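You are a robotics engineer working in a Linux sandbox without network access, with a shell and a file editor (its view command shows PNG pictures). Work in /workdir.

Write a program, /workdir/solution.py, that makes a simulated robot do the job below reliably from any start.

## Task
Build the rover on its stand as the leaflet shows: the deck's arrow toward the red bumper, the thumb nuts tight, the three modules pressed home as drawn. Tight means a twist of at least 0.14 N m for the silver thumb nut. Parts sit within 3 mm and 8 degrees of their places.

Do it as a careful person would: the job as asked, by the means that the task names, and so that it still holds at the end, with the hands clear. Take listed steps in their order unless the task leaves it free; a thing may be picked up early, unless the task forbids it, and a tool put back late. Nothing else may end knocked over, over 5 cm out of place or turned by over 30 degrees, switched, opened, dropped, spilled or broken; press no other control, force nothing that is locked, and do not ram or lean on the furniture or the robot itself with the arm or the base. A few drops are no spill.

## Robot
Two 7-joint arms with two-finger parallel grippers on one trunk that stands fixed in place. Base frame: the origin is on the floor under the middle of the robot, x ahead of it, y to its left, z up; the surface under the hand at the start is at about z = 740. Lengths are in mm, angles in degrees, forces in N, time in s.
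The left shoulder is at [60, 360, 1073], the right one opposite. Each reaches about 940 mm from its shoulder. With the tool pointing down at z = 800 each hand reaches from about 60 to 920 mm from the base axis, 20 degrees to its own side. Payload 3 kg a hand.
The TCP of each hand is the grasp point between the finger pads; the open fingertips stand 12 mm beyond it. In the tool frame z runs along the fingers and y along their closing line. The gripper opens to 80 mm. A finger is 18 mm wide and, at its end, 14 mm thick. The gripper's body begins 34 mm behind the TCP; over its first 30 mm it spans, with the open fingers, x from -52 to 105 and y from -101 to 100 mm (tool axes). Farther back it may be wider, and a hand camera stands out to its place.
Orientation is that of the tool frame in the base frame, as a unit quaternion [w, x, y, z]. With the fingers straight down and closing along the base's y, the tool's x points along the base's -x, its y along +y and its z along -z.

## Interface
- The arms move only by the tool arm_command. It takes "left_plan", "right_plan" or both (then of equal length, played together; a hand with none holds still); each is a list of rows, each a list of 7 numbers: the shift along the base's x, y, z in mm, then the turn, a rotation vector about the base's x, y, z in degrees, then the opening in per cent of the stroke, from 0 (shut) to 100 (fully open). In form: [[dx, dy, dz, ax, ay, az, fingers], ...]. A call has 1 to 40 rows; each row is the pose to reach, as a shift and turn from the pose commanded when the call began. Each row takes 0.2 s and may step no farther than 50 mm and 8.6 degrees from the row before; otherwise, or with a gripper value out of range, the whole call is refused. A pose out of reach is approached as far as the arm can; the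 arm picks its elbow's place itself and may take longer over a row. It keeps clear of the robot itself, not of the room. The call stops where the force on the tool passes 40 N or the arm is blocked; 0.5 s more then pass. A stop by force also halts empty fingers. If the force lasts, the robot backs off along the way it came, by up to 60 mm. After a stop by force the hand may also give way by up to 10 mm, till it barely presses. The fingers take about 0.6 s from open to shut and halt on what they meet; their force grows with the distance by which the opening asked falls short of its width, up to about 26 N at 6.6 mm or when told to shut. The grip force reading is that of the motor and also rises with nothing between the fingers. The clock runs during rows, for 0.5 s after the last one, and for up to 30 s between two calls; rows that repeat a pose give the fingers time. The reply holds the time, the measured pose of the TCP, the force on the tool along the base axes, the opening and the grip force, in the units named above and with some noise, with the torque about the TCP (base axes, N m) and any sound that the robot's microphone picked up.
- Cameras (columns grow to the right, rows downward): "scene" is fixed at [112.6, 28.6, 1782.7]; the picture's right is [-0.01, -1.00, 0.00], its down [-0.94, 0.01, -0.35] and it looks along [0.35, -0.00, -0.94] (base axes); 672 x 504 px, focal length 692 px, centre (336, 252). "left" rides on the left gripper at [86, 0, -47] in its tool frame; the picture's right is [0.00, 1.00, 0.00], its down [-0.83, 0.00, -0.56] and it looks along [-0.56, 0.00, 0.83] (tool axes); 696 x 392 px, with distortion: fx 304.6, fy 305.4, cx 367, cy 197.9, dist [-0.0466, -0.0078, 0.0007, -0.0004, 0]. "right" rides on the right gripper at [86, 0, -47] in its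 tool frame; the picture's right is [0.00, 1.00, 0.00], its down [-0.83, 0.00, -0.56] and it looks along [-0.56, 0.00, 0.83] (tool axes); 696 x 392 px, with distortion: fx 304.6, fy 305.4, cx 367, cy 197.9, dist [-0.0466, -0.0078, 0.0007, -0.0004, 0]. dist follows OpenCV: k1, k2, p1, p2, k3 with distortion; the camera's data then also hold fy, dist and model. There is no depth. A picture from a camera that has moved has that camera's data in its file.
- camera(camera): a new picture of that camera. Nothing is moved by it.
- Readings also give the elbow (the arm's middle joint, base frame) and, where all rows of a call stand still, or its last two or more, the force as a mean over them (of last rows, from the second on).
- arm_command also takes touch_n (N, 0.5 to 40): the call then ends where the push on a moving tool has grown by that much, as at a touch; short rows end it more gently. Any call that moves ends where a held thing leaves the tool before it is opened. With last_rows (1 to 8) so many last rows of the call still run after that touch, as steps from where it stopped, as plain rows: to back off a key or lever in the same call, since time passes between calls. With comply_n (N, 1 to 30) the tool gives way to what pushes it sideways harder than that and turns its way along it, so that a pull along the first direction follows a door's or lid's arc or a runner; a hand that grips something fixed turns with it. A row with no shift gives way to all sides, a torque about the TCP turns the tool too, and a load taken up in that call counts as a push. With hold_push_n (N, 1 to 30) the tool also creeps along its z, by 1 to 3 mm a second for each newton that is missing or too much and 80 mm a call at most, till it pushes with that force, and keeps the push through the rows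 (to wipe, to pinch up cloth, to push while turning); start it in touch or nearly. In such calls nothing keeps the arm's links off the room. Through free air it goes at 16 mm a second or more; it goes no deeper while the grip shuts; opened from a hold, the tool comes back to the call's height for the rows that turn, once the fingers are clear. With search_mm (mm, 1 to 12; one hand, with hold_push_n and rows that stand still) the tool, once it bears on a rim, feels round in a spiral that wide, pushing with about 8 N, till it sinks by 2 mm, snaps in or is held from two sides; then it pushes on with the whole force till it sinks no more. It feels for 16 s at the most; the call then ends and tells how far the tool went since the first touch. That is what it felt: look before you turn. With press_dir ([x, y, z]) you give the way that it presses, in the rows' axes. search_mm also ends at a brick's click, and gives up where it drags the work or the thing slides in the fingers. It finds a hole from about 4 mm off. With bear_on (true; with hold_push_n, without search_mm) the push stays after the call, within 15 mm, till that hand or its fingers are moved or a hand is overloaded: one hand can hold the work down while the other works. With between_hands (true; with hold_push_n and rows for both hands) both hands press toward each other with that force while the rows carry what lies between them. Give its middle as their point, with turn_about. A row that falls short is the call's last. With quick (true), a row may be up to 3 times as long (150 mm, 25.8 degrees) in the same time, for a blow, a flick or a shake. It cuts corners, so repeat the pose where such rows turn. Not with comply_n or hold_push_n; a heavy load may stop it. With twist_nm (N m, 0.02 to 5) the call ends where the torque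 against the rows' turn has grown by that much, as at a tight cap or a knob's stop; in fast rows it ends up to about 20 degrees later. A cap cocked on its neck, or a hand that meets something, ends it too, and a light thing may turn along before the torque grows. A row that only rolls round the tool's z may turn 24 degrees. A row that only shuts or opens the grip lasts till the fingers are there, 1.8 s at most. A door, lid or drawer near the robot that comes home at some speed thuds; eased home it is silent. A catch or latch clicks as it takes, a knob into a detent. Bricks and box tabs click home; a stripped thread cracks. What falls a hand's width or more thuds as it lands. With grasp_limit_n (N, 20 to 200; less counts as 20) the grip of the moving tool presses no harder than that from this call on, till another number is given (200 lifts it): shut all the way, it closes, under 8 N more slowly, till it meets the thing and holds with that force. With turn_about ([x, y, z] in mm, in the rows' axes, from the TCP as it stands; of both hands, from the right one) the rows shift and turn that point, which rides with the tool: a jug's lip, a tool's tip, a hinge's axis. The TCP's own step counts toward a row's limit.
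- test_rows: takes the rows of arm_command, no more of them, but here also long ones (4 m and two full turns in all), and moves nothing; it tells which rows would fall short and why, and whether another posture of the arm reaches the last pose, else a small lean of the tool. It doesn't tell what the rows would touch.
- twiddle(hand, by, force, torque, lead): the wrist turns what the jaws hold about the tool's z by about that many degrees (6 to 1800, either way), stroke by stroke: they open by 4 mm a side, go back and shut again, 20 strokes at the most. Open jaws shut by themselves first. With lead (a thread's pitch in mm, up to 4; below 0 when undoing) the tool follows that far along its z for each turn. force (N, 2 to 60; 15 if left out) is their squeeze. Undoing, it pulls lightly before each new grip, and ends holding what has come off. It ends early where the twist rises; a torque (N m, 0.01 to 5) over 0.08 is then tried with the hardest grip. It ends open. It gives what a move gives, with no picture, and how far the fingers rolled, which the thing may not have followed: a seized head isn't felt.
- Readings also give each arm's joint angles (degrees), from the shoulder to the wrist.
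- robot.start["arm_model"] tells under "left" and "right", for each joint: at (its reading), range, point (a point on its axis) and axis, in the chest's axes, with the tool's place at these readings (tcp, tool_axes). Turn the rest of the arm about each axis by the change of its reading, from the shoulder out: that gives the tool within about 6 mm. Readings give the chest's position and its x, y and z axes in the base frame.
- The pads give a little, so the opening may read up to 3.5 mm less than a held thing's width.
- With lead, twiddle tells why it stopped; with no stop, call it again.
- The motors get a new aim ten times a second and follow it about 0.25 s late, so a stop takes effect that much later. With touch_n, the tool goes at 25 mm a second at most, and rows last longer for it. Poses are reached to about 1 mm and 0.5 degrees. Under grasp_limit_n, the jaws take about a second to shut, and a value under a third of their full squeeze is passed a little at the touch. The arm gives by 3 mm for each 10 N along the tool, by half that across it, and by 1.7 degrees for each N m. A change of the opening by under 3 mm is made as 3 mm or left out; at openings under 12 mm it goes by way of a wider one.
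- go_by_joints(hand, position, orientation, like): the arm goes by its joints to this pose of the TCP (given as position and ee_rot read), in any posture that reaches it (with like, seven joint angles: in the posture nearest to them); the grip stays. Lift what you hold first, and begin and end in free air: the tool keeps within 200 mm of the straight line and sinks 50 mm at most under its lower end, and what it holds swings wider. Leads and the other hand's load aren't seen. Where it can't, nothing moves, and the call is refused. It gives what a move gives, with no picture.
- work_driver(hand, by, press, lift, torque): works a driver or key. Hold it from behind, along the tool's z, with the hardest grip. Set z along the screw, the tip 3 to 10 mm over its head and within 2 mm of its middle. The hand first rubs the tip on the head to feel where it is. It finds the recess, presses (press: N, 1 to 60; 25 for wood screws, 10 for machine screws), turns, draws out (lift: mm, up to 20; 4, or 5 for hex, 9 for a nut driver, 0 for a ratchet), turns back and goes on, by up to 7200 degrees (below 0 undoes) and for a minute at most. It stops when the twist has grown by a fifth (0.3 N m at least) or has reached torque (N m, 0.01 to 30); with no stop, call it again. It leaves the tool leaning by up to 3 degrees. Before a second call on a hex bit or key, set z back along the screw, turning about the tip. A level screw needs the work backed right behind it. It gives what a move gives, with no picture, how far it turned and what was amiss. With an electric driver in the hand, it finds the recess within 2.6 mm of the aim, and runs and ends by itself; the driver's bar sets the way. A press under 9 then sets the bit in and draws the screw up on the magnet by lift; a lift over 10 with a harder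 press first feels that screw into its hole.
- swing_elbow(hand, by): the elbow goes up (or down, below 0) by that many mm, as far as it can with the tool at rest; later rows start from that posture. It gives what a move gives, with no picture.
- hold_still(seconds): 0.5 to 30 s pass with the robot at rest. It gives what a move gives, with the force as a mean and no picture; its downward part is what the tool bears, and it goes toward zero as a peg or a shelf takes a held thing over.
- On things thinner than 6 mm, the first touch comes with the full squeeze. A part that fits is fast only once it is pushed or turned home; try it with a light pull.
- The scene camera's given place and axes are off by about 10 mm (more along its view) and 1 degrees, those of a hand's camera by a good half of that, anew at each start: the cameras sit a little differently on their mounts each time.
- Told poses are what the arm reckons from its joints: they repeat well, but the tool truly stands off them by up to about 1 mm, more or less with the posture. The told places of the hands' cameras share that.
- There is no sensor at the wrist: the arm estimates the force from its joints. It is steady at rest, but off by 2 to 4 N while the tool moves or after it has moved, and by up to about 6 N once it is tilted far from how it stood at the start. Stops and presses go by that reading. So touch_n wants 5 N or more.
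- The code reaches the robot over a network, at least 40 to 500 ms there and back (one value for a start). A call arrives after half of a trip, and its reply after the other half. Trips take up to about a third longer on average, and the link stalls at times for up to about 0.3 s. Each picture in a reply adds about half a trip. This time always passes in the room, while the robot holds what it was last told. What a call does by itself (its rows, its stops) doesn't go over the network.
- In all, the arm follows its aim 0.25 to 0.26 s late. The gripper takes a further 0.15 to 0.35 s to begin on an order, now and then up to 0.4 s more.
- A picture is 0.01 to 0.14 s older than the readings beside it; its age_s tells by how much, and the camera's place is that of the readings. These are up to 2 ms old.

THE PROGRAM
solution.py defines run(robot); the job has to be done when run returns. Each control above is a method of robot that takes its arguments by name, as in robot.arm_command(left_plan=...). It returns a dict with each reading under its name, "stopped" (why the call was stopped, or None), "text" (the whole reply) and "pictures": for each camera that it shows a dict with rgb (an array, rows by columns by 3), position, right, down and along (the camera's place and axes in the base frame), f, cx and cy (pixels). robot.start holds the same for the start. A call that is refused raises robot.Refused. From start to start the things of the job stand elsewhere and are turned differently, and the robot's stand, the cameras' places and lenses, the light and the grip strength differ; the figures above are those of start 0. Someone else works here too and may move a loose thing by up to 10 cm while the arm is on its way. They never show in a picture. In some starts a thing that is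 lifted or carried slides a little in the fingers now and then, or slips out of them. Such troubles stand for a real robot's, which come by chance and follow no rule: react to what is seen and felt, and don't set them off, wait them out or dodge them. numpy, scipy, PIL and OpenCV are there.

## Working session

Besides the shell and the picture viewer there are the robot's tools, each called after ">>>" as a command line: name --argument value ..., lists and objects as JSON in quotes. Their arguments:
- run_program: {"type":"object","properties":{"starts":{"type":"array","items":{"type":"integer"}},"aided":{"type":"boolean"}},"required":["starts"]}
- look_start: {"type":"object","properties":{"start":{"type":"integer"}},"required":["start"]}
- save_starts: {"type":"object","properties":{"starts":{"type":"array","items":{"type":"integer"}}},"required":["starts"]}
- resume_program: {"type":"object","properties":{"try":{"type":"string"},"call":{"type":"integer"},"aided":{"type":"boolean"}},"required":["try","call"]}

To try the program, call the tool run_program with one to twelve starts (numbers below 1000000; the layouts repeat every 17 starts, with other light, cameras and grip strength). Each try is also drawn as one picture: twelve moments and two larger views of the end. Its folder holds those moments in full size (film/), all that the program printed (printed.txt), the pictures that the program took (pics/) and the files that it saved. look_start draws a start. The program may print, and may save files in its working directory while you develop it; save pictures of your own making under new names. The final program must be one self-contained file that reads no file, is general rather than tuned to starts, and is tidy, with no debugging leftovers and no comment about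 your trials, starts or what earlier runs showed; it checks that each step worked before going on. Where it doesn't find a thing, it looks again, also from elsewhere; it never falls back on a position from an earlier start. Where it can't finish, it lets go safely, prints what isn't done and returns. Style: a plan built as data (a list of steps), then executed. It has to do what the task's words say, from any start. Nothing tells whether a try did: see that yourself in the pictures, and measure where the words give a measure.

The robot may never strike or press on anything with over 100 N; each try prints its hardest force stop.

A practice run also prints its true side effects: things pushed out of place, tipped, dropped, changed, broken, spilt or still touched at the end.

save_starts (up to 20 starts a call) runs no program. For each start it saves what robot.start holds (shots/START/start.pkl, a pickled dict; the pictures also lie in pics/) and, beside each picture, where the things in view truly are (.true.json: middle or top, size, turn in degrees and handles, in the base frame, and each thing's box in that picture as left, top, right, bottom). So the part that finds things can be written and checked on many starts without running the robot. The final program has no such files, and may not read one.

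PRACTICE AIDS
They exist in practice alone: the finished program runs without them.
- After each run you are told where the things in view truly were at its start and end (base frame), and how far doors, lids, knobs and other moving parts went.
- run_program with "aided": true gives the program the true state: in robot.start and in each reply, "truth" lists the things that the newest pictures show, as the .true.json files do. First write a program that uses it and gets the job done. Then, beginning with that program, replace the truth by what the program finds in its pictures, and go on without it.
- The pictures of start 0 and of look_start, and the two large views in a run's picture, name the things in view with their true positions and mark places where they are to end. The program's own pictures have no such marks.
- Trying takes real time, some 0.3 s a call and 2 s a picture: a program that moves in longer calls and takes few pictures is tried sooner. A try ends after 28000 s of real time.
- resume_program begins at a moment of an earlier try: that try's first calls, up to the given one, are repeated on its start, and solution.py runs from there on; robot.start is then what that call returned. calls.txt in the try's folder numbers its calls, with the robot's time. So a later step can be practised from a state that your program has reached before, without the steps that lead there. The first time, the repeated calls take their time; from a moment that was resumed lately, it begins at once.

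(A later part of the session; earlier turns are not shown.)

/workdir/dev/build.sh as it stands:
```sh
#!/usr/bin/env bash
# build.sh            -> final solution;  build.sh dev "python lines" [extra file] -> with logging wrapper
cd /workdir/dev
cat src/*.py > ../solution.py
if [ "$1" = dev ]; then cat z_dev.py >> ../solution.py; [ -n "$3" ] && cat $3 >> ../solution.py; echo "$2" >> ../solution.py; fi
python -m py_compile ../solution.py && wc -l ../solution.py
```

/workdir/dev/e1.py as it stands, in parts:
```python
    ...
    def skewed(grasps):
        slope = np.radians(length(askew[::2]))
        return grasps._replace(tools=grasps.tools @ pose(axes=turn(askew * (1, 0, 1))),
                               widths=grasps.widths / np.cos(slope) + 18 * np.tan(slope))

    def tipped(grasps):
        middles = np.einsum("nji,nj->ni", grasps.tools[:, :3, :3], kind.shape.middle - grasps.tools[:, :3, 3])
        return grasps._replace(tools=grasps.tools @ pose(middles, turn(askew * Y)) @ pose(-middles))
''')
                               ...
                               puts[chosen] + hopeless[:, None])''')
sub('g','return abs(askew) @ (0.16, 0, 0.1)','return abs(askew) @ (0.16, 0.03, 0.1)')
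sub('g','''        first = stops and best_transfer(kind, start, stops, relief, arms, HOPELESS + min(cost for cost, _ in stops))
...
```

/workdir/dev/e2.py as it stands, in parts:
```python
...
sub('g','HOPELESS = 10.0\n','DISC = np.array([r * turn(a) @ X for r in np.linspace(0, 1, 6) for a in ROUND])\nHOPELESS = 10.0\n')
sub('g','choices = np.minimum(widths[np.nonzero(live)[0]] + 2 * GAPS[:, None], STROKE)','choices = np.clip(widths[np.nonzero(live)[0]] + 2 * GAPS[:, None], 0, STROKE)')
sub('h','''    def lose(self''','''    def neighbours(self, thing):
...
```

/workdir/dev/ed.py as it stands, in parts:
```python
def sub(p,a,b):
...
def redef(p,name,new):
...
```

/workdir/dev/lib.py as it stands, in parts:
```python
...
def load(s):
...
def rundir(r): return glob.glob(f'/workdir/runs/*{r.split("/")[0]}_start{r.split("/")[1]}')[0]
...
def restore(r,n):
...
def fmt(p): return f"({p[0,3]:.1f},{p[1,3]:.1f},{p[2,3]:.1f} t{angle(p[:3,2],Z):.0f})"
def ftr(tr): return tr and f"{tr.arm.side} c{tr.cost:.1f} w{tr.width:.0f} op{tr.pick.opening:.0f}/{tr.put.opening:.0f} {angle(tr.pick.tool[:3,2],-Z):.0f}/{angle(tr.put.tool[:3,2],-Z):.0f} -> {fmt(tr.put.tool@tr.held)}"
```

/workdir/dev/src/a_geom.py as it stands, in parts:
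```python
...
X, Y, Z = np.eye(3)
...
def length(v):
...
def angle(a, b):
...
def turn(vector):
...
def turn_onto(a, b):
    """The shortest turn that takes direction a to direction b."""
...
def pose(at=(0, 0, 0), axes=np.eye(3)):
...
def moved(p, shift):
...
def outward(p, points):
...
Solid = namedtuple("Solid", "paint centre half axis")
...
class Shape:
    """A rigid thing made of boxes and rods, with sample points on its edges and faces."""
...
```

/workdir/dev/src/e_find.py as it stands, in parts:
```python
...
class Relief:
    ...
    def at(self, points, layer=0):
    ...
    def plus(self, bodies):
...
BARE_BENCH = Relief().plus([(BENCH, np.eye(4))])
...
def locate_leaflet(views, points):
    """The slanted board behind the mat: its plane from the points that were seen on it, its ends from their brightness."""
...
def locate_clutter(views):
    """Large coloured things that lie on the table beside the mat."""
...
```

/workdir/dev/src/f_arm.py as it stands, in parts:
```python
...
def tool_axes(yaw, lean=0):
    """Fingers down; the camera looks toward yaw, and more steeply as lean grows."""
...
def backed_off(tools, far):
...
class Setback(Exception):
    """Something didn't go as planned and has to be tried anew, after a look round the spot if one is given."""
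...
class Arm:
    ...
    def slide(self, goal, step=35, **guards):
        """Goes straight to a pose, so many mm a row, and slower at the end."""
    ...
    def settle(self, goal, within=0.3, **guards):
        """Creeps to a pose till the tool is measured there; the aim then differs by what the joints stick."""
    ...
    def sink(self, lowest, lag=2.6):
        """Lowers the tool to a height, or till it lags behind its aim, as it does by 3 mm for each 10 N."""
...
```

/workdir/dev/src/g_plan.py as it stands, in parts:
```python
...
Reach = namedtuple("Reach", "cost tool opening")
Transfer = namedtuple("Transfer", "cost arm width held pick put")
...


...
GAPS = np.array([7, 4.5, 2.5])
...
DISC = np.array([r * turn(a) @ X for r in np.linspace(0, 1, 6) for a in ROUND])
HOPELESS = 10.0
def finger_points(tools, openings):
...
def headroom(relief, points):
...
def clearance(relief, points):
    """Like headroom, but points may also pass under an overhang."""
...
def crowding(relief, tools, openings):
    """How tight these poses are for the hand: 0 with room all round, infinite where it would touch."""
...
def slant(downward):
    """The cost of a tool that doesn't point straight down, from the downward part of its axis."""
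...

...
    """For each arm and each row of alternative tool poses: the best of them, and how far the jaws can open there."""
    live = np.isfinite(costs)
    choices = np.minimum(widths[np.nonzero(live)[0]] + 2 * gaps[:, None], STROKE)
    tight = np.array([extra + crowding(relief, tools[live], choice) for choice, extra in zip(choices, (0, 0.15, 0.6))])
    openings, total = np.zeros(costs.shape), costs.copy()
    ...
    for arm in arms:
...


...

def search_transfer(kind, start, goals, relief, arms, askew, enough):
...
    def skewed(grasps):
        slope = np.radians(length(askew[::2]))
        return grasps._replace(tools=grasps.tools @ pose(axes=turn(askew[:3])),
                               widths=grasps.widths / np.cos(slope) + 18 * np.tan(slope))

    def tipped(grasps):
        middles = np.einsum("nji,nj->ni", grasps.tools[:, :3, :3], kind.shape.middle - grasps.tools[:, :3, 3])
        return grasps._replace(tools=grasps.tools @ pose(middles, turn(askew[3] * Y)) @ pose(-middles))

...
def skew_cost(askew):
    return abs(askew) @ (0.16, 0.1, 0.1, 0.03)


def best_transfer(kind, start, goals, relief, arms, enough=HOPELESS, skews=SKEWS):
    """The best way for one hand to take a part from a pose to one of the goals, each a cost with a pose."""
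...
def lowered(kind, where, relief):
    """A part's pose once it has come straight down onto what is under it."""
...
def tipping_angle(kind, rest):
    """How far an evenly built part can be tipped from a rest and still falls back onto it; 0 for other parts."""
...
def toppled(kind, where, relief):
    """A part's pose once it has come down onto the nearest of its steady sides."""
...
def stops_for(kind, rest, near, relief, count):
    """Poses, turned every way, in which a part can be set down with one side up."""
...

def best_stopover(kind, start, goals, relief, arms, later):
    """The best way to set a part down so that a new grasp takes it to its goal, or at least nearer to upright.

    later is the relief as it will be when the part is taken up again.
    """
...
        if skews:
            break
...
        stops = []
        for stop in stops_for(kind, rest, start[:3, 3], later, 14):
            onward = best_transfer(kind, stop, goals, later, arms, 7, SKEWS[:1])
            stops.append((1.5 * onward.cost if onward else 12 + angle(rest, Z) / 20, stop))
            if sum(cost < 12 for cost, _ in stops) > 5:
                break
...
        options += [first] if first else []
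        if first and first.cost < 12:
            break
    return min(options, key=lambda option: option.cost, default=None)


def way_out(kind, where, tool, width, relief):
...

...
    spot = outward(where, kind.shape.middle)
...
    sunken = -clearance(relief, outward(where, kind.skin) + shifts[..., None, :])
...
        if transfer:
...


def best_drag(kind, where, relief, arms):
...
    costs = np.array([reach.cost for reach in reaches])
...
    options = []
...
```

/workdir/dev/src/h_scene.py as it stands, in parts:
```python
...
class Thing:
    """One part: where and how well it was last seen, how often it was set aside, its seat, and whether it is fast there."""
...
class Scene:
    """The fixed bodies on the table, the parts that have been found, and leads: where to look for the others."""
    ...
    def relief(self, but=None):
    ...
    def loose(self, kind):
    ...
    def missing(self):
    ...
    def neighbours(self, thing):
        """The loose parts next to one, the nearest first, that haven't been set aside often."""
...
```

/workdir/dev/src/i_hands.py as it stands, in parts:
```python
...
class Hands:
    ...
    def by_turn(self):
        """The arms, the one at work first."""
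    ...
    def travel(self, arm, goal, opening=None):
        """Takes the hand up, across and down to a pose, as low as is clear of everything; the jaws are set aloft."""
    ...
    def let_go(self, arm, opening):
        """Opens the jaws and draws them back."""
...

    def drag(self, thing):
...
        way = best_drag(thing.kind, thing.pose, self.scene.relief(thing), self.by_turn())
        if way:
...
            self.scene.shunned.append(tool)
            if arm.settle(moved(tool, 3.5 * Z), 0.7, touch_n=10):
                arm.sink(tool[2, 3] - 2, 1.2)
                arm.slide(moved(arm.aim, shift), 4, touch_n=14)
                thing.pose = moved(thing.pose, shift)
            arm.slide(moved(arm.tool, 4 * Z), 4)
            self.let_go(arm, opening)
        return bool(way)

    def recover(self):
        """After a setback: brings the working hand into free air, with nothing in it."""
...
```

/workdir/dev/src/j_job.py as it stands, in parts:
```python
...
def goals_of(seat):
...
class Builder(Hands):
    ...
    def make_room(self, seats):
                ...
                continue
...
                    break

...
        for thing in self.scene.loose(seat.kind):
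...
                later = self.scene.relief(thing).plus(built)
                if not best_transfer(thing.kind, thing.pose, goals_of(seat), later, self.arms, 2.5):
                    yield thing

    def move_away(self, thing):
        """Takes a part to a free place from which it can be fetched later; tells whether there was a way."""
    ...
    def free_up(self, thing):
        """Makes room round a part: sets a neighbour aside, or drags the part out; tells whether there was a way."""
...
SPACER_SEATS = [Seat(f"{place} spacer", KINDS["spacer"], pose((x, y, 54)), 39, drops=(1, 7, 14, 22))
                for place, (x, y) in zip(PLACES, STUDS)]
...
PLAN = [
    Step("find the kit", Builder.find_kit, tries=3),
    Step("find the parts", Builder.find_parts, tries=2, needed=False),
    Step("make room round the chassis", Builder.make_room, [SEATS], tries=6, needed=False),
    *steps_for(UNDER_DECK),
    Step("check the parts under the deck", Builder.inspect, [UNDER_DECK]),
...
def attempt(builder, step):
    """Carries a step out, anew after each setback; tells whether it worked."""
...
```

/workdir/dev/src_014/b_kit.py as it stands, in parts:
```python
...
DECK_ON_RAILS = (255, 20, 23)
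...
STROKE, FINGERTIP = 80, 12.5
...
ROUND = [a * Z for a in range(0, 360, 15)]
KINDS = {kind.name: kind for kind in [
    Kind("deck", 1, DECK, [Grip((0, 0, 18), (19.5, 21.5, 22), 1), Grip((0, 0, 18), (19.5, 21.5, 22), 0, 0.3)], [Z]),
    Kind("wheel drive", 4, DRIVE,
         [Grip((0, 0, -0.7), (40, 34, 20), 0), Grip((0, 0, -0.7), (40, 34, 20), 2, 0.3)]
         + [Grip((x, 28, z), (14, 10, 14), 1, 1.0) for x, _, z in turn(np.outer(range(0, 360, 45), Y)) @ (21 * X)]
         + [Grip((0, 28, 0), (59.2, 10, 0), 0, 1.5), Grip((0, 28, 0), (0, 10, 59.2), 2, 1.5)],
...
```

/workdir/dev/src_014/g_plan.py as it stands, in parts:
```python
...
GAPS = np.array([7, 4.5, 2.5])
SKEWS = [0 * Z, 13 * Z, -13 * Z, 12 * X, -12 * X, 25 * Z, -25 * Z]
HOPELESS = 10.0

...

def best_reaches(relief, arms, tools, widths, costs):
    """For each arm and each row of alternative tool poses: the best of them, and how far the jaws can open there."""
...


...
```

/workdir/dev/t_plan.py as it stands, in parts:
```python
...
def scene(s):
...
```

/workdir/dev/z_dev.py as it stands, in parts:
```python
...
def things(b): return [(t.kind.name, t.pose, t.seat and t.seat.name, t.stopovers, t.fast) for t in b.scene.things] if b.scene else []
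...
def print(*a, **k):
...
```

View /workdir/v/a.jpg

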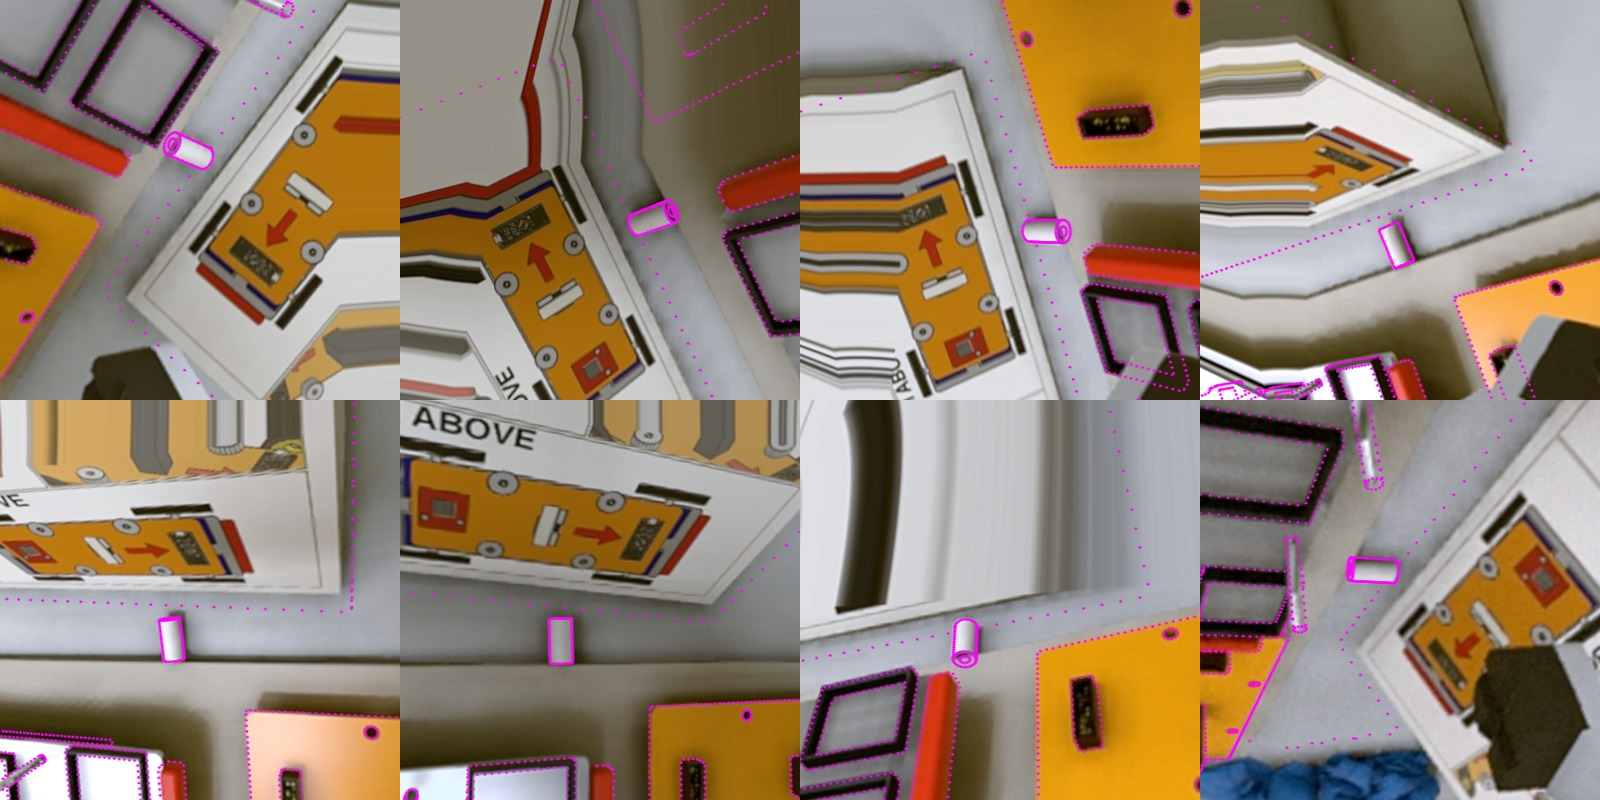

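```bash
cd /workdir/dev; cat > e3.py <<'E'
from ed import *
redef('g','best_drag','''
def best_drag(kind, where, relief, arms):
    """How the fingertips can drag a part by its top toward where it can be grasped; one that rolls, they cradle."""
    spot, rolls = outward(where, kind.shape.middle), kind.round and abs(where[2, 2]) < 0.3
    opening = 1.4 * kind.shape.high[0] * rolls
    axes = np.array([tool_axes(yaw, lean) for yaw in range(0, 360, 10) for lean in (-6, -3, 0, 15, 30, 38, 45)])
    axes = axes[rolls * abs(axes[:, :, 1] @ where[:3, 2]) < 0.3]
    offsets = np.array([(x, y, -FINGERTIP) for x in (2, 8) for y in ((0,) if rolls else (0, -11, 11))])
    tools = np.concatenate(pose(spot, axes) @ pose(offsets)[:, None])
    gaps = headroom(BARE_BENCH.plus([(kind.shape, where)]), finger_points(tools, opening))
    tools = moved(tools, -np.outer(gaps + 0.5, Z))
    costs = slant(-tools[:, 2, 2]) + np.repeat(length(offsets[:, :2]) / 20, len(axes))
    reaches = best_reaches(relief, arms, tools[:, None], np.full(len(tools), opening), costs[:, None], 0 * GAPS[:1])
    costs = np.array([reach.cost for reach in reaches])
    shifts, worth = drag_targets(kind, where, relief, arms)
    options = []
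    for which, k in np.transpose(np.unravel_index(np.argsort(costs, axis=None)[:30], costs.shape)):
        tight = crowding(relief, moved(tools[k], shifts.reshape(-1, 3)), opening).reshape(worth.shape)
        total = (costs[which, k] + np.maximum.accumulate(tight, 1) + worth)[:, 1:]
        options.append(Drag(total.min(), arms[which], tools[k], opening, shifts[:, 1:].reshape(-1, 3)[total.argmin()]))
    return min((drag for drag in options if np.isfinite(drag.cost)), key=lambda drag: drag.cost, default=None)
''')
sub('g','''def best_drag(''','''def drag_targets(kind, where, relief, arms):
    """Shifts of a part along rays, and their costs: how far each leaves it from where it can well be grasped."""
    spot = outward(where, kind.shape.middle)
    shifts = np.array([[far * turn(a) @ X for far in range(0, 91, 10)] for a in ROUND])
    sunken = -clearance(relief, outward(where, kind.skin) + shifts[..., None, :])
    brink = (BARE_BENCH.at(spot + shifts - 20 * Y) < -1) & (shifts[..., 1] < -1)
    free = np.cumsum((sunken > max(sunken[0, 0], 0) + 1.5) | brink, 1) == 0
    costs = 20 + np.mean(np.maximum(relief.at((spot + shifts)[..., None, :] + 60 * DISC), 0), -1)
    for shift in shifts[:, 3::3][free[:, 3::3]]:
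        there = moved(where, shift)
        transfer = best_transfer(kind, there, [(0, moved(there, 100 * Z))], relief, arms, skews=SKEWS[:1])
        if transfer:
            costs = np.minimum(costs, transfer.cost + length(shifts - shift) / 6)
    return shifts, np.where(free, costs + length(shifts) / 25, np.inf)


def best_drag(''')
sub('g','''pick put")
''','''pick put")
Drag = namedtuple("Drag", "cost arm tool opening shift")
''')
sub('g','def best_reaches(relief, arms, tools, widths, costs):','def best_reaches(relief, arms, tools, widths, costs, gaps=GAPS):')
sub('g','np.clip(widths[np.nonzero(live)[0]] + 2 * GAPS[:, None], 0, STROKE)','np.minimum(widths[np.nonzero(live)[0]] + 2 * gaps[:, None], STROKE)')
sub('g','''SKEWS = [0 * Z, 13 * Z, -13 * Z, 12 * X, -12 * X, 25 * Z, -25 * Z]
''','''# How a transfer may depart from a square grasp: by a turn about the tool's axes with which the jaws come at the part,
# to right it as they shut, and by an angle about their closing line by which they leave it tipped, to right itself.
SKEWS = [np.r_[askew, 0] for askew in (0 * Z, 13 * Z, -13 * Z, 12 * X, -12 * X, 25 * Z, -25 * Z)]
ODD_SKEWS = [np.array([x, y, z, 0]) for z in (0, -6, 6, -19, 19, -33, 33) for x in (0, -9, 9) for y in (-2.5, 2.5)]
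''')
sub('g','''def search_transfer(kind, start, goals, relief, arms, askew, enough):
    """The best transfer that costs less than enough.

    askew is a turn in the tool's axes. About x and z, the jaws come at the part askew and right it as they shut;
    about y, they leave it tipped, and it rights itself.
    """''','''def search_transfer(kind, start, goals, relief, arms, askew, enough):
    """The best transfer with this skew that costs less than enough."""''')
sub('g','turn(askew * (1, 0, 1))','turn(askew[:3])')
sub('g','turn(askew * Y)','turn(askew[3] * Y)')
sub('g','(0.16, 0.03, 0.1)','(0.16, 0.1, 0.1, 0.03)')
redef('g','best_stopover','''
def best_stopover(kind, start, goals, relief, arms, later):
    """The best way to set a part down so that a new grasp takes it to its goal, or at least nearer to upright.

    later is the relief as it will be when the part is taken up again.
    """
    aloft, options = [(0, moved(start, 100 * Z))], []
    for skews in (SKEWS, ODD_SKEWS):
        skews = [askew for askew in skews if search_transfer(kind, start, aloft, relief, arms, askew, HOPELESS + 5)]
        if skews:
            break
    for rest in kind.steady_rests if skews else ():
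        stops = []
        for stop in stops_for(kind, rest, start[:3, 3], later, 14):
            onward = best_transfer(kind, stop, goals, later, arms, 7, SKEWS[:1])
            stops.append((1.5 * onward.cost if onward else 12 + angle(rest, Z) / 20, stop))
            if sum(cost < 12 for cost, _ in stops) > 5:
                break
        tips = [skews[0] + (0, 0, 0, tip) for tip in (-10, 10, -25, 25, -40, 40) if abs(tip) < 0.65 * tipping_angle(kind, rest)]
        enough = HOPELESS + 5 + min((cost for cost, _ in stops), default=0)
        first = stops and best_transfer(kind, start, stops, relief, arms, enough, skews[:7] + tips)
        options += [first] if first else []
        if first and first.cost < 12:
            break
    return min(options, key=lambda option: option.cost, default=None)
''')
redef('i','drag','''
    def drag(self, thing):
        """Drags a part that no hand can grasp into the open, under the fingertips; tells whether there was a way."""
        way = best_drag(thing.kind, thing.pose, self.scene.relief(thing), self.by_turn())
        if way:
            _, arm, tool, opening, shift = way
            self.travel(arm, backed_off(tool, 50), opening)
            self.scene.shunned.append(tool)
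            if arm.settle(moved(tool, 3.5 * Z), 0.7, touch_n=10):
                arm.sink(tool[2, 3] - 2, 1.2)
                arm.slide(moved(arm.aim, shift), 4, touch_n=14)
                thing.pose = moved(thing.pose, shift)
            arm.slide(moved(arm.tool, 4 * Z), 4)
            self.let_go(arm, opening)
        return bool(way)
''')
sub('j','''            for thing in self.scene.loose(seat.kind):
                if np.all(abs(thing.spot[:2]) < (215, 135)) and thing.stopovers < 2:
                    later = self.scene.relief(thing).plus(built)
                    if not best_transfer(thing.kind, thing.pose, goals_of(seat), later, self.arms, 2.5):
                        self.move_away(thing)
''','''            for _ in range(2 * seat.kind.count + 2):
                if not any(self.move_away(thing) or self.free_up(thing) for thing in self.hemmed_in(seat, built)):
                    break

    def hemmed_in(self, seat, built):
        """The parts for a seat that lie near the chassis and will be hard to fetch once these bodies are there."""
        for thing in self.scene.loose(seat.kind):
            if np.all(abs(thing.spot[:2] - 25 * Y[:2]) < (215, 150)) and thing.stopovers < 2:
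                later = self.scene.relief(thing).plus(built)
                if not best_transfer(thing.kind, thing.pose, goals_of(seat), later, self.arms, 2.5):
                    yield thing
''')
E
python e3.py && cat > t2.py <<'E'
from lib import *
def fd(d): return d and (round(d.cost,1),d.arm.side,d.tool[:3,3],round(angle(d.tool[:3,2],-Z)),d.opening,d.shift)
b=restore('14/2',1173); sc=b.scene; K=KINDS['thumb nut']
t=Thing(K,pose((-47.5,58,14))); sc.things.append(t)
t0=time.time(); print(fd(best_drag(K,t.pose,sc.relief(t),b.arms)),time.time()-t0)
ck=max(int(os.path.basename(f)[2:-4]) for f in glob.glob(rundir('14/4')+'/ck*.pkl'))
for ck in (80,ck):
  b=restore('14/4',ck); sc=b.scene; K=KINDS['spacer']
  for t in [t for t in sc.loose(K) if abs(t.pose[0,3]-109)<2]:
    t0=time.time(); print(fmt(t.pose),t.pose[:3,2],ftr(best_transfer(K,t.pose,goals_of(SPACER_SEATS[3]),sc.relief(t),b.arms)),'|',ftr(best_stopover(K,t.pose,goals_of(SPACER_SEATS[3]),sc.relief(t),b.arms,sc.relief(t))),time.time()-t0)
    print([o.kind.name for o in sc.neighbours(t)],fd(best_drag(K,t.pose,sc.relief(t),b.arms)),time.time()-t0)
E
python t2.py
```

```text
(np.float64(5.9), 'left', array([-36.5 ,  64.12,  34.89]), 38, np.float64(0.0), array([28.98,  7.76,  0.  ])) 11.638272285461426
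(109.4,97.5,5.7 t89) [-0.05  1.    0.01] None | left c10.8 w12 op21/26 6/7 -> (50.0,-175.0,14.0 t90) 34.62213897705078
[] (np.float64(4.5), 'right', array([109.44,  94.24,  22.89]), 6, np.float64(8.469999999999999), array([30.,  0.,  0.])) 36.96656394004822
(109.4,97.5,5.7 t89) [-0.05  1.    0.01] None | None 10.896317481994629
[] (np.float64(7.0), 'right', array([109.44,  89.54,  21.99]), 0, np.float64(8.469999999999999), array([-60.,   0.,   0.])) 12.702641248703003
```

```bash
cd /workdir/dev; cat t_plan.py | head -40; python - <<'E'
from lib import *
d=pickle.load(open('cache/found3.pkl','rb')); print(type(d), d.keys() if isinstance(d,dict) else [type(x) for x in d][:4], len(d))
E
```

```text
from lib import *
class Rb: pass
GOALS={'wheel drive':[[pose((x,y,52.7),turn((y<0)*180*Z))] for x,y in POCKETS],'battery':[[pose((0,0,51.5))]],'spacer':[[pose((x,y,54+h)) for h in (1,7,14,22)] for x,y in STUDS],'deck':[[pose((0,0,69))]],
'thumb nut':[[pose((x,y,79))] for x,y in STUDS],'controller':[[pose((78,0,79.3))]],'motor driver':[[pose((-78,0,79.6))]],'range sensor':[[pose((0,0,119))]]}
def scene(s):
    f=f'cache/scene{s}.pkl'
    if not os.path.exists(f):
        vs,K,pts=load(s); pickle.dump((K,np.float16(BARE_BENCH.plus([(FIXTURES,np.eye(4))]+locate_leaflet(vs,pts)+locate_clutter(vs)).heights)),open(f,'wb'))
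    K,H=pickle.load(open(f,'rb')); rb=Rb(); rb.start=pickle.load(open(f'../shots/{s}/start.pkl','rb')); arms=[Arm(rb,h) for h in ('left','right')]
    for a in arms: a.frame=K
    return arms,Relief(np.float32(H)),[[n,p,0] for n,p in pickle.load(open(f'cache/found{s}.pkl','rb'))]+[['deck',pose(DECK_ON_RAILS),0]]
def tell(tr): return f"{tr.arm.side[0]}{tr.cost:.1f} w{tr.width:.0f} {angle(tr.pick.tool[:3,2],-Z):.0f}/{angle(tr.put.tool[:3,2],-Z):.0f}" if tr else 'NONE'
if __name__=='__main__':
  for s in eval(sys.argv[1]):
    arms,R0,th=scene(s); out=[]; t0=time.time()
    rel=lambda t,more=[]: R0.plus([(KINDS[u[0]].shape,u[1]) for u in th if u is not t]+more)
    built=[]
    for n,gs in GOALS.items():
        for t in [t for t in th if t[0]==n and built and abs(t[1][0,3])<230 and -125<t[1][1,3] and n!='deck']:
            g=[(.25*k,p) for k,p in enumerate(gs[0])]; later=rel(t,built); tr=best_transfer(KINDS[n],t[1],g,later,arms)
            if not tr or tr.cost>2.5:
                now=best_transfer(KINDS[n],t[1],g,rel(t),arms)
                if tr and now and now.cost>tr.cost-1: continue
                st=best_stopover(KINDS[n],t[1],g,rel(t),arms,later); out.append(f"PRE {n[:3]}({t[1][0,3]:.0f},{t[1][1,3]:.0f}) {tell(st)}")
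                if st: t[1]=st.put.tool@st.held
        built+=[(KINDS[n].shape,g[0]) for g in gs]
    for n,gs in GOALS.items():
        for g in gs:
            c=sorted([t for t in th if t[0]==n and not t[2]],key=lambda t:length(t[1][:2,3])); g=[(.25*k,p) for k,p in enumerate(g)]
            if not c: continue
            t=c[0]; R=rel(t); txt=f"{n[:3]}({t[1][0,3]:.0f},{t[1][1,3]:.0f},t{angle(t[1][:3,2],Z):.0f}) "
            for k in range(3):
                tr=best_transfer(KINDS[n],t[1],g,R,arms)
                if tr and tr.cost<3+2*k: break
                tt=time.time(); st=best_stopover(KINDS[n],t[1],g,R,arms,R)
                if not st or (tr and st.cost/2+1>tr.cost): break
                t[1]=st.put.tool@st.held; txt+=f"[{tell(st)} t{angle(t[1][:3,2],Z):.0f} {time.time()-tt:.0f}s] "
            if not tr or tr.cost>3 or k: out.append(txt+tell(tr))
            t[1]=g[0][1]; t[2]=1
    print(s,f'{time.time()-t0:.0f}s','; '.join(out),flush=True)
<class 'list'> [<class 'tuple'>, <class 'tuple'>, <class 'tuple'>, <class 'tuple'>] 16
```

```bash
cd /workdir/dev; cat > dry.py <<'E'
"""dry run of the whole plan with perfect perception; dry.py layouts [seed] [p_drop]"""
from lib import *
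import lib
class Rb: Refused=Refused
def layout(s):
    f=f'cache/fixed{s}.pkl'
    if not os.path.exists(f):
        vs,K,pts=load(s); pickle.dump((K,[([tuple(x) for x in sh.solids],sh.step,p) for sh,p in locate_leaflet(vs,pts)+locate_clutter(vs)]),open(f,'wb'))
    K,fx=pickle.load(open(f,'rb')); rb=Rb(); rb.start=pickle.load(open(f'../shots/{s}/start.pkl','rb')); b=Dry(rb)
    for a in b.arms: a.frame=K; a.look=lambda:None
    b.scene=Scene([(Shape([Solid(*x) for x in sh],st),p) for sh,st,p in fx])
    b.scene.things=[Thing(KINDS[n],p) for n,p in pickle.load(open(f'cache/found{s}.pkl','rb'))+[('deck',pose(DECK_ON_RAILS))]]
    if b.scene.missing(): b.scene.things.append(Thing(KINDS['range sensor'],pose((342,-95,29))))
    b.out=[]; return b
def scatter(b,t,c,r,rng,anyrest=True):
    R=b.scene.relief(t); k=t.kind
    for _ in range(300):
        ax=turn(rng.uniform(0,360)*Z)@(turn_onto(k.steady_rests[int(len(k.steady_rests)*rng.random()**1.5)],Z) if anyrest else toppled(k,t.pose,R)[:3,:3])
        p=pose(c+r*rng.uniform(.2,1)*turn(rng.uniform(0,360)*Z)@X,ax); p=lowered(k,p,BARE_BENCH); pts=outward(p,k.skin)
        if clearance(R,pts)>-.5 and BARE_BENCH.at(pts).min()>-1: return p
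    return t.pose
class Dry(Builder):
    drops=0
    def take(s,t,tr):
        s.working=tr.arm; tr.arm.load=t; tr.arm.held=tr.held; s.last=f"{t.kind.name[:3]}({t.pose[0,3]:.0f},{t.pose[1,3]:.0f},t{angle(t.pose[:3,2],Z):.0f}) {tr.arm.side[0]}{tr.cost:.1f} {angle(tr.pick.tool[:3,2],-Z):.0f}/{angle(tr.put.tool[:3,2],-Z):.0f}"; s.cost=tr.cost
    def set_down(s,a,put):
        t=a.load; a.load=None; t.pose=toppled(t.kind,put.tool@a.held,s.scene.relief(t)); s.out.append(f'[{s.last} t{angle(t.pose[:3,2],Z):.0f}]')
    def drag(s,t):
        w=best_drag(t.kind,t.pose,s.scene.relief(t),s.by_turn())
        s.out.append(f"DRAG {t.kind.name[:3]}{fmt(t.pose)} {w and w.shift.round()}")
        if w: t.pose=moved(t.pose,w.shift)
        return bool(w)
    def travel(s,a,*x):
        if s.cost>3.5: s.out.append(s.last)
        if s.rng.random()<s.drops and a.load.kind.name!='deck':
            t=a.load; a.load=None; t.pose=scatter(s,t,x[0][:3,3],90,s.rng); s.out.append(f'DROP{fmt(t.pose)}'); raise Setback('drop')
    def let_go(s,a,*x): a.load=None
    def tighten(s,seat): pass
    def press(s,seat): pass
    review=plug_in=lower_in=ease=approve=inspect=find_kit=find_parts=lambda *a:None
if __name__=='__main__':
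  for s in eval(sys.argv[1]):
    b=layout(s); t0=time.time(); seed=int(sys.argv[2]) if len(sys.argv)>2 else 0; b.rng=np.random.default_rng(seed*100+s); b.drops=float(sys.argv[3]) if len(sys.argv)>3 else 0
    if seed:
        for t in b.scene.things[:]:
            if t.kind.name!='deck' and b.rng.random()<.5: t.pose=scatter(b,t,t.pose[:3,3],100,b.rng,b.rng.random()<.3)
    lib.print=lambda *a:None
    for st in PLAN:
        if not attempt(b,st._replace(action=getattr(Dry,st.action.__name__),tries=3)): b.out.append('FAILED '+st.name+str([fmt(t.pose) for t in b.scene.loose(st.arguments[0].kind)])); break
    print(s,f'{time.time()-t0:.0f}s','; '.join(b.out),flush=True)
E
(python dry.py "range(0,17,2)" > /tmp/d0.txt 2>&1 & python dry.py "range(1,17,2)" > /tmp/d1.txt 2>&1; wait); cat /tmp/d0.txt /tmp/d1.txt
```

```text
Still running in the background as job /tmp/bash_jobs.1000/230ff4d4e25e (pid 5623).
```

```bash
cat /tmp/d0.txt /tmp/d1.txt | cut -c1-620
```

```text
0 68s [spa(70,69,t2) r0.3 7/7 t0]; [thu(38,-58,t3) r1.4 11/7 t0]; [con(111,-75,t4) r2.2 4/8 t0]; [thu(-177,-206,t89) l3.7 10/42 t0]; [ran(272,114,t92) r8.4 2/0 t90]; ran(-41,-169,t90) r4.6 45/45
2 130s [thu(10,77,t3) r6.3 25/22 t0]; [whe(-194,-176,t27) l5.1 26/26 t26]; [thu(172,-202,t50) l3.1 21/5 t0]; [thu(-106,-207,t90) r4.0 15/35 t0]; [mot(401,-47,t0) r4.1 7/8 t0]; [ran(422,-131,t93) r13.0 27/30 t90]; [ran(-0,-169,t90) r8.2 0/0 t90]; ran(-51,-159,t90) r5.1 45/45
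4 103s [bat(-46,-99,t1) l1.4 1/0 t0]; [spa(110,98,t92) l19.0 2/0 t90]; [whe(-257,-176,t26) l6.3 11/11 t26]; [spa(-330,-35,t90) l4.8 30/50 t0]; [thu(101,-206,t90) l3.4 30/20 t0]; [ran(430,-54,t92) r6.9 2/0 t90]; ran(146,-166,t90) r4.2 45/45
6 47s [thu(-3,93,t20) r3.0 2/13 t0]; [con(60,97,t47) r8.0 17/30 t0]; [ran(405,-115,t97) r6.5 15/7 t90]
8 48s [whe(-171,-29,t89) l11.1 7/6 t90]; [whe(-337,-37,t90) l7.6 47/51 t26]; [ran(407,-13,t96) r7.2 1/8 t90]; ran(-190,-96,t90) r3.6 45/45
10 73s [whe(-181,126,t89) l12.7 14/14 t90]; [whe(-342,-53,t90) l7.4 47/51 t26]; [thu(2,-207,t88) l3.6 24/27 t0]
12 131s [spa(31,99,t91) r11.5 4/0 t90]; [con(156,-72,t1) r0.8 7/7 t0]; [spa(0,-165,t90) l5.7 52/28 t0]; [spa(304,97,t90) r12.0 2/0 t90]; [spa(-20,-175,t90) l5.1 52/28 t0]; [thu(-195,-205,t91) r3.5 18/35 t0]; [ran(349,-120,t89) r7.0 4/0 t90]; ran(-281,-96,t90) r3.5 45/45
14 51s [thu(24,-59,t2) l2.6 9/18 t0]; [ran(207,104,t101) l18.6 7/15 t90]; [ran(-282,-96,t90) l5.9 15/15 t90]; ran(-284,18,t90) l3.5 38/52
16 59s [thu(15,-63,t2) l1.6 15/15 t0]; [thu(351,-201,t53) r3.6 15/28 t0]; [con(217,91,t2) r2.8 2/0 t0]; [ran(302,-67,t102) r7.5 12/0 t90]; ran(-93,-157,t90) r4.7 45/45
1 69s [whe(-367,-162,t26) l5.6 26/26 t26]; [thu(314,-203,t21) r4.1 33/12 t0]; ran(408,-132,t100) r5.8 48/52
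3 128s [spa(53,97,t88) r10.9 5/0 t90]; [thu(34,-104,t2) r1.7 7/8 t0]; [thu(27,-65,t2) r1.6 16/15 t0]; [mot(117,82,t1) r1.6 8/7 t0]; [whe(-168,-35,t89) l10.8 1/1 t90]; [whe(-341,-153,t90) l7.0 47/51 t26]; [spa(130,-175,t90) l5.5 52/28 t0]; [thu(342,-208,t90) r4.1 2/50 t0]; [ran(301,104,t117) r8.0 12/15 t90]; ran(-4,-166,t90) r4.2 45/45
5 47s [con(121,121,t5) r2.0 16/15 t0]; [thu(-219,-207,t89) r3.3 14/35 t0]; [ran(415,-105,t93) r6.6 3/0 t90]; ran(146,-166,t90) r4.1 45/45
7 52s [spa(90,70,t0) l0.1 0/0 t0]; [thu(25,57,t1) l1.3 8/7 t0]; [con(281,-61,t45) r3.7 30/15 t0]; [ran(430,-88,t93) r8.4 3/0 t90]; ran(-93,-158,t90) r4.3 45/45
9 68s [thu(16,62,t1) l1.5 15/15 t0]; [thu(344,-202,t53) r3.7 15/28 t0]; ran(368,-96,t91) r4.4 46/45
11 19s ran(219,-58,t90) r4.3 45/45
13 37s [thu(-7,-64,t1) l1.7 15/15 t0]; [ran(237,-68,t89) r7.4 1/0 t90]; ran(-3,-168,t90) r4.3 45/45
15 33s [thu(4,91,t49) l1.9 27/13 t0]; [ran(404,-89,t102) r8.7 27/15 t90]; ran(147,-168,t90) r4.4 45/45
```

```bash
cd /workdir/dev; bash build.sh dev ''; python -m pyflakes ../solution.py 2>&1 | head
```

```text
2288 ../solution.py
python3.13: No module named pyflakes
```

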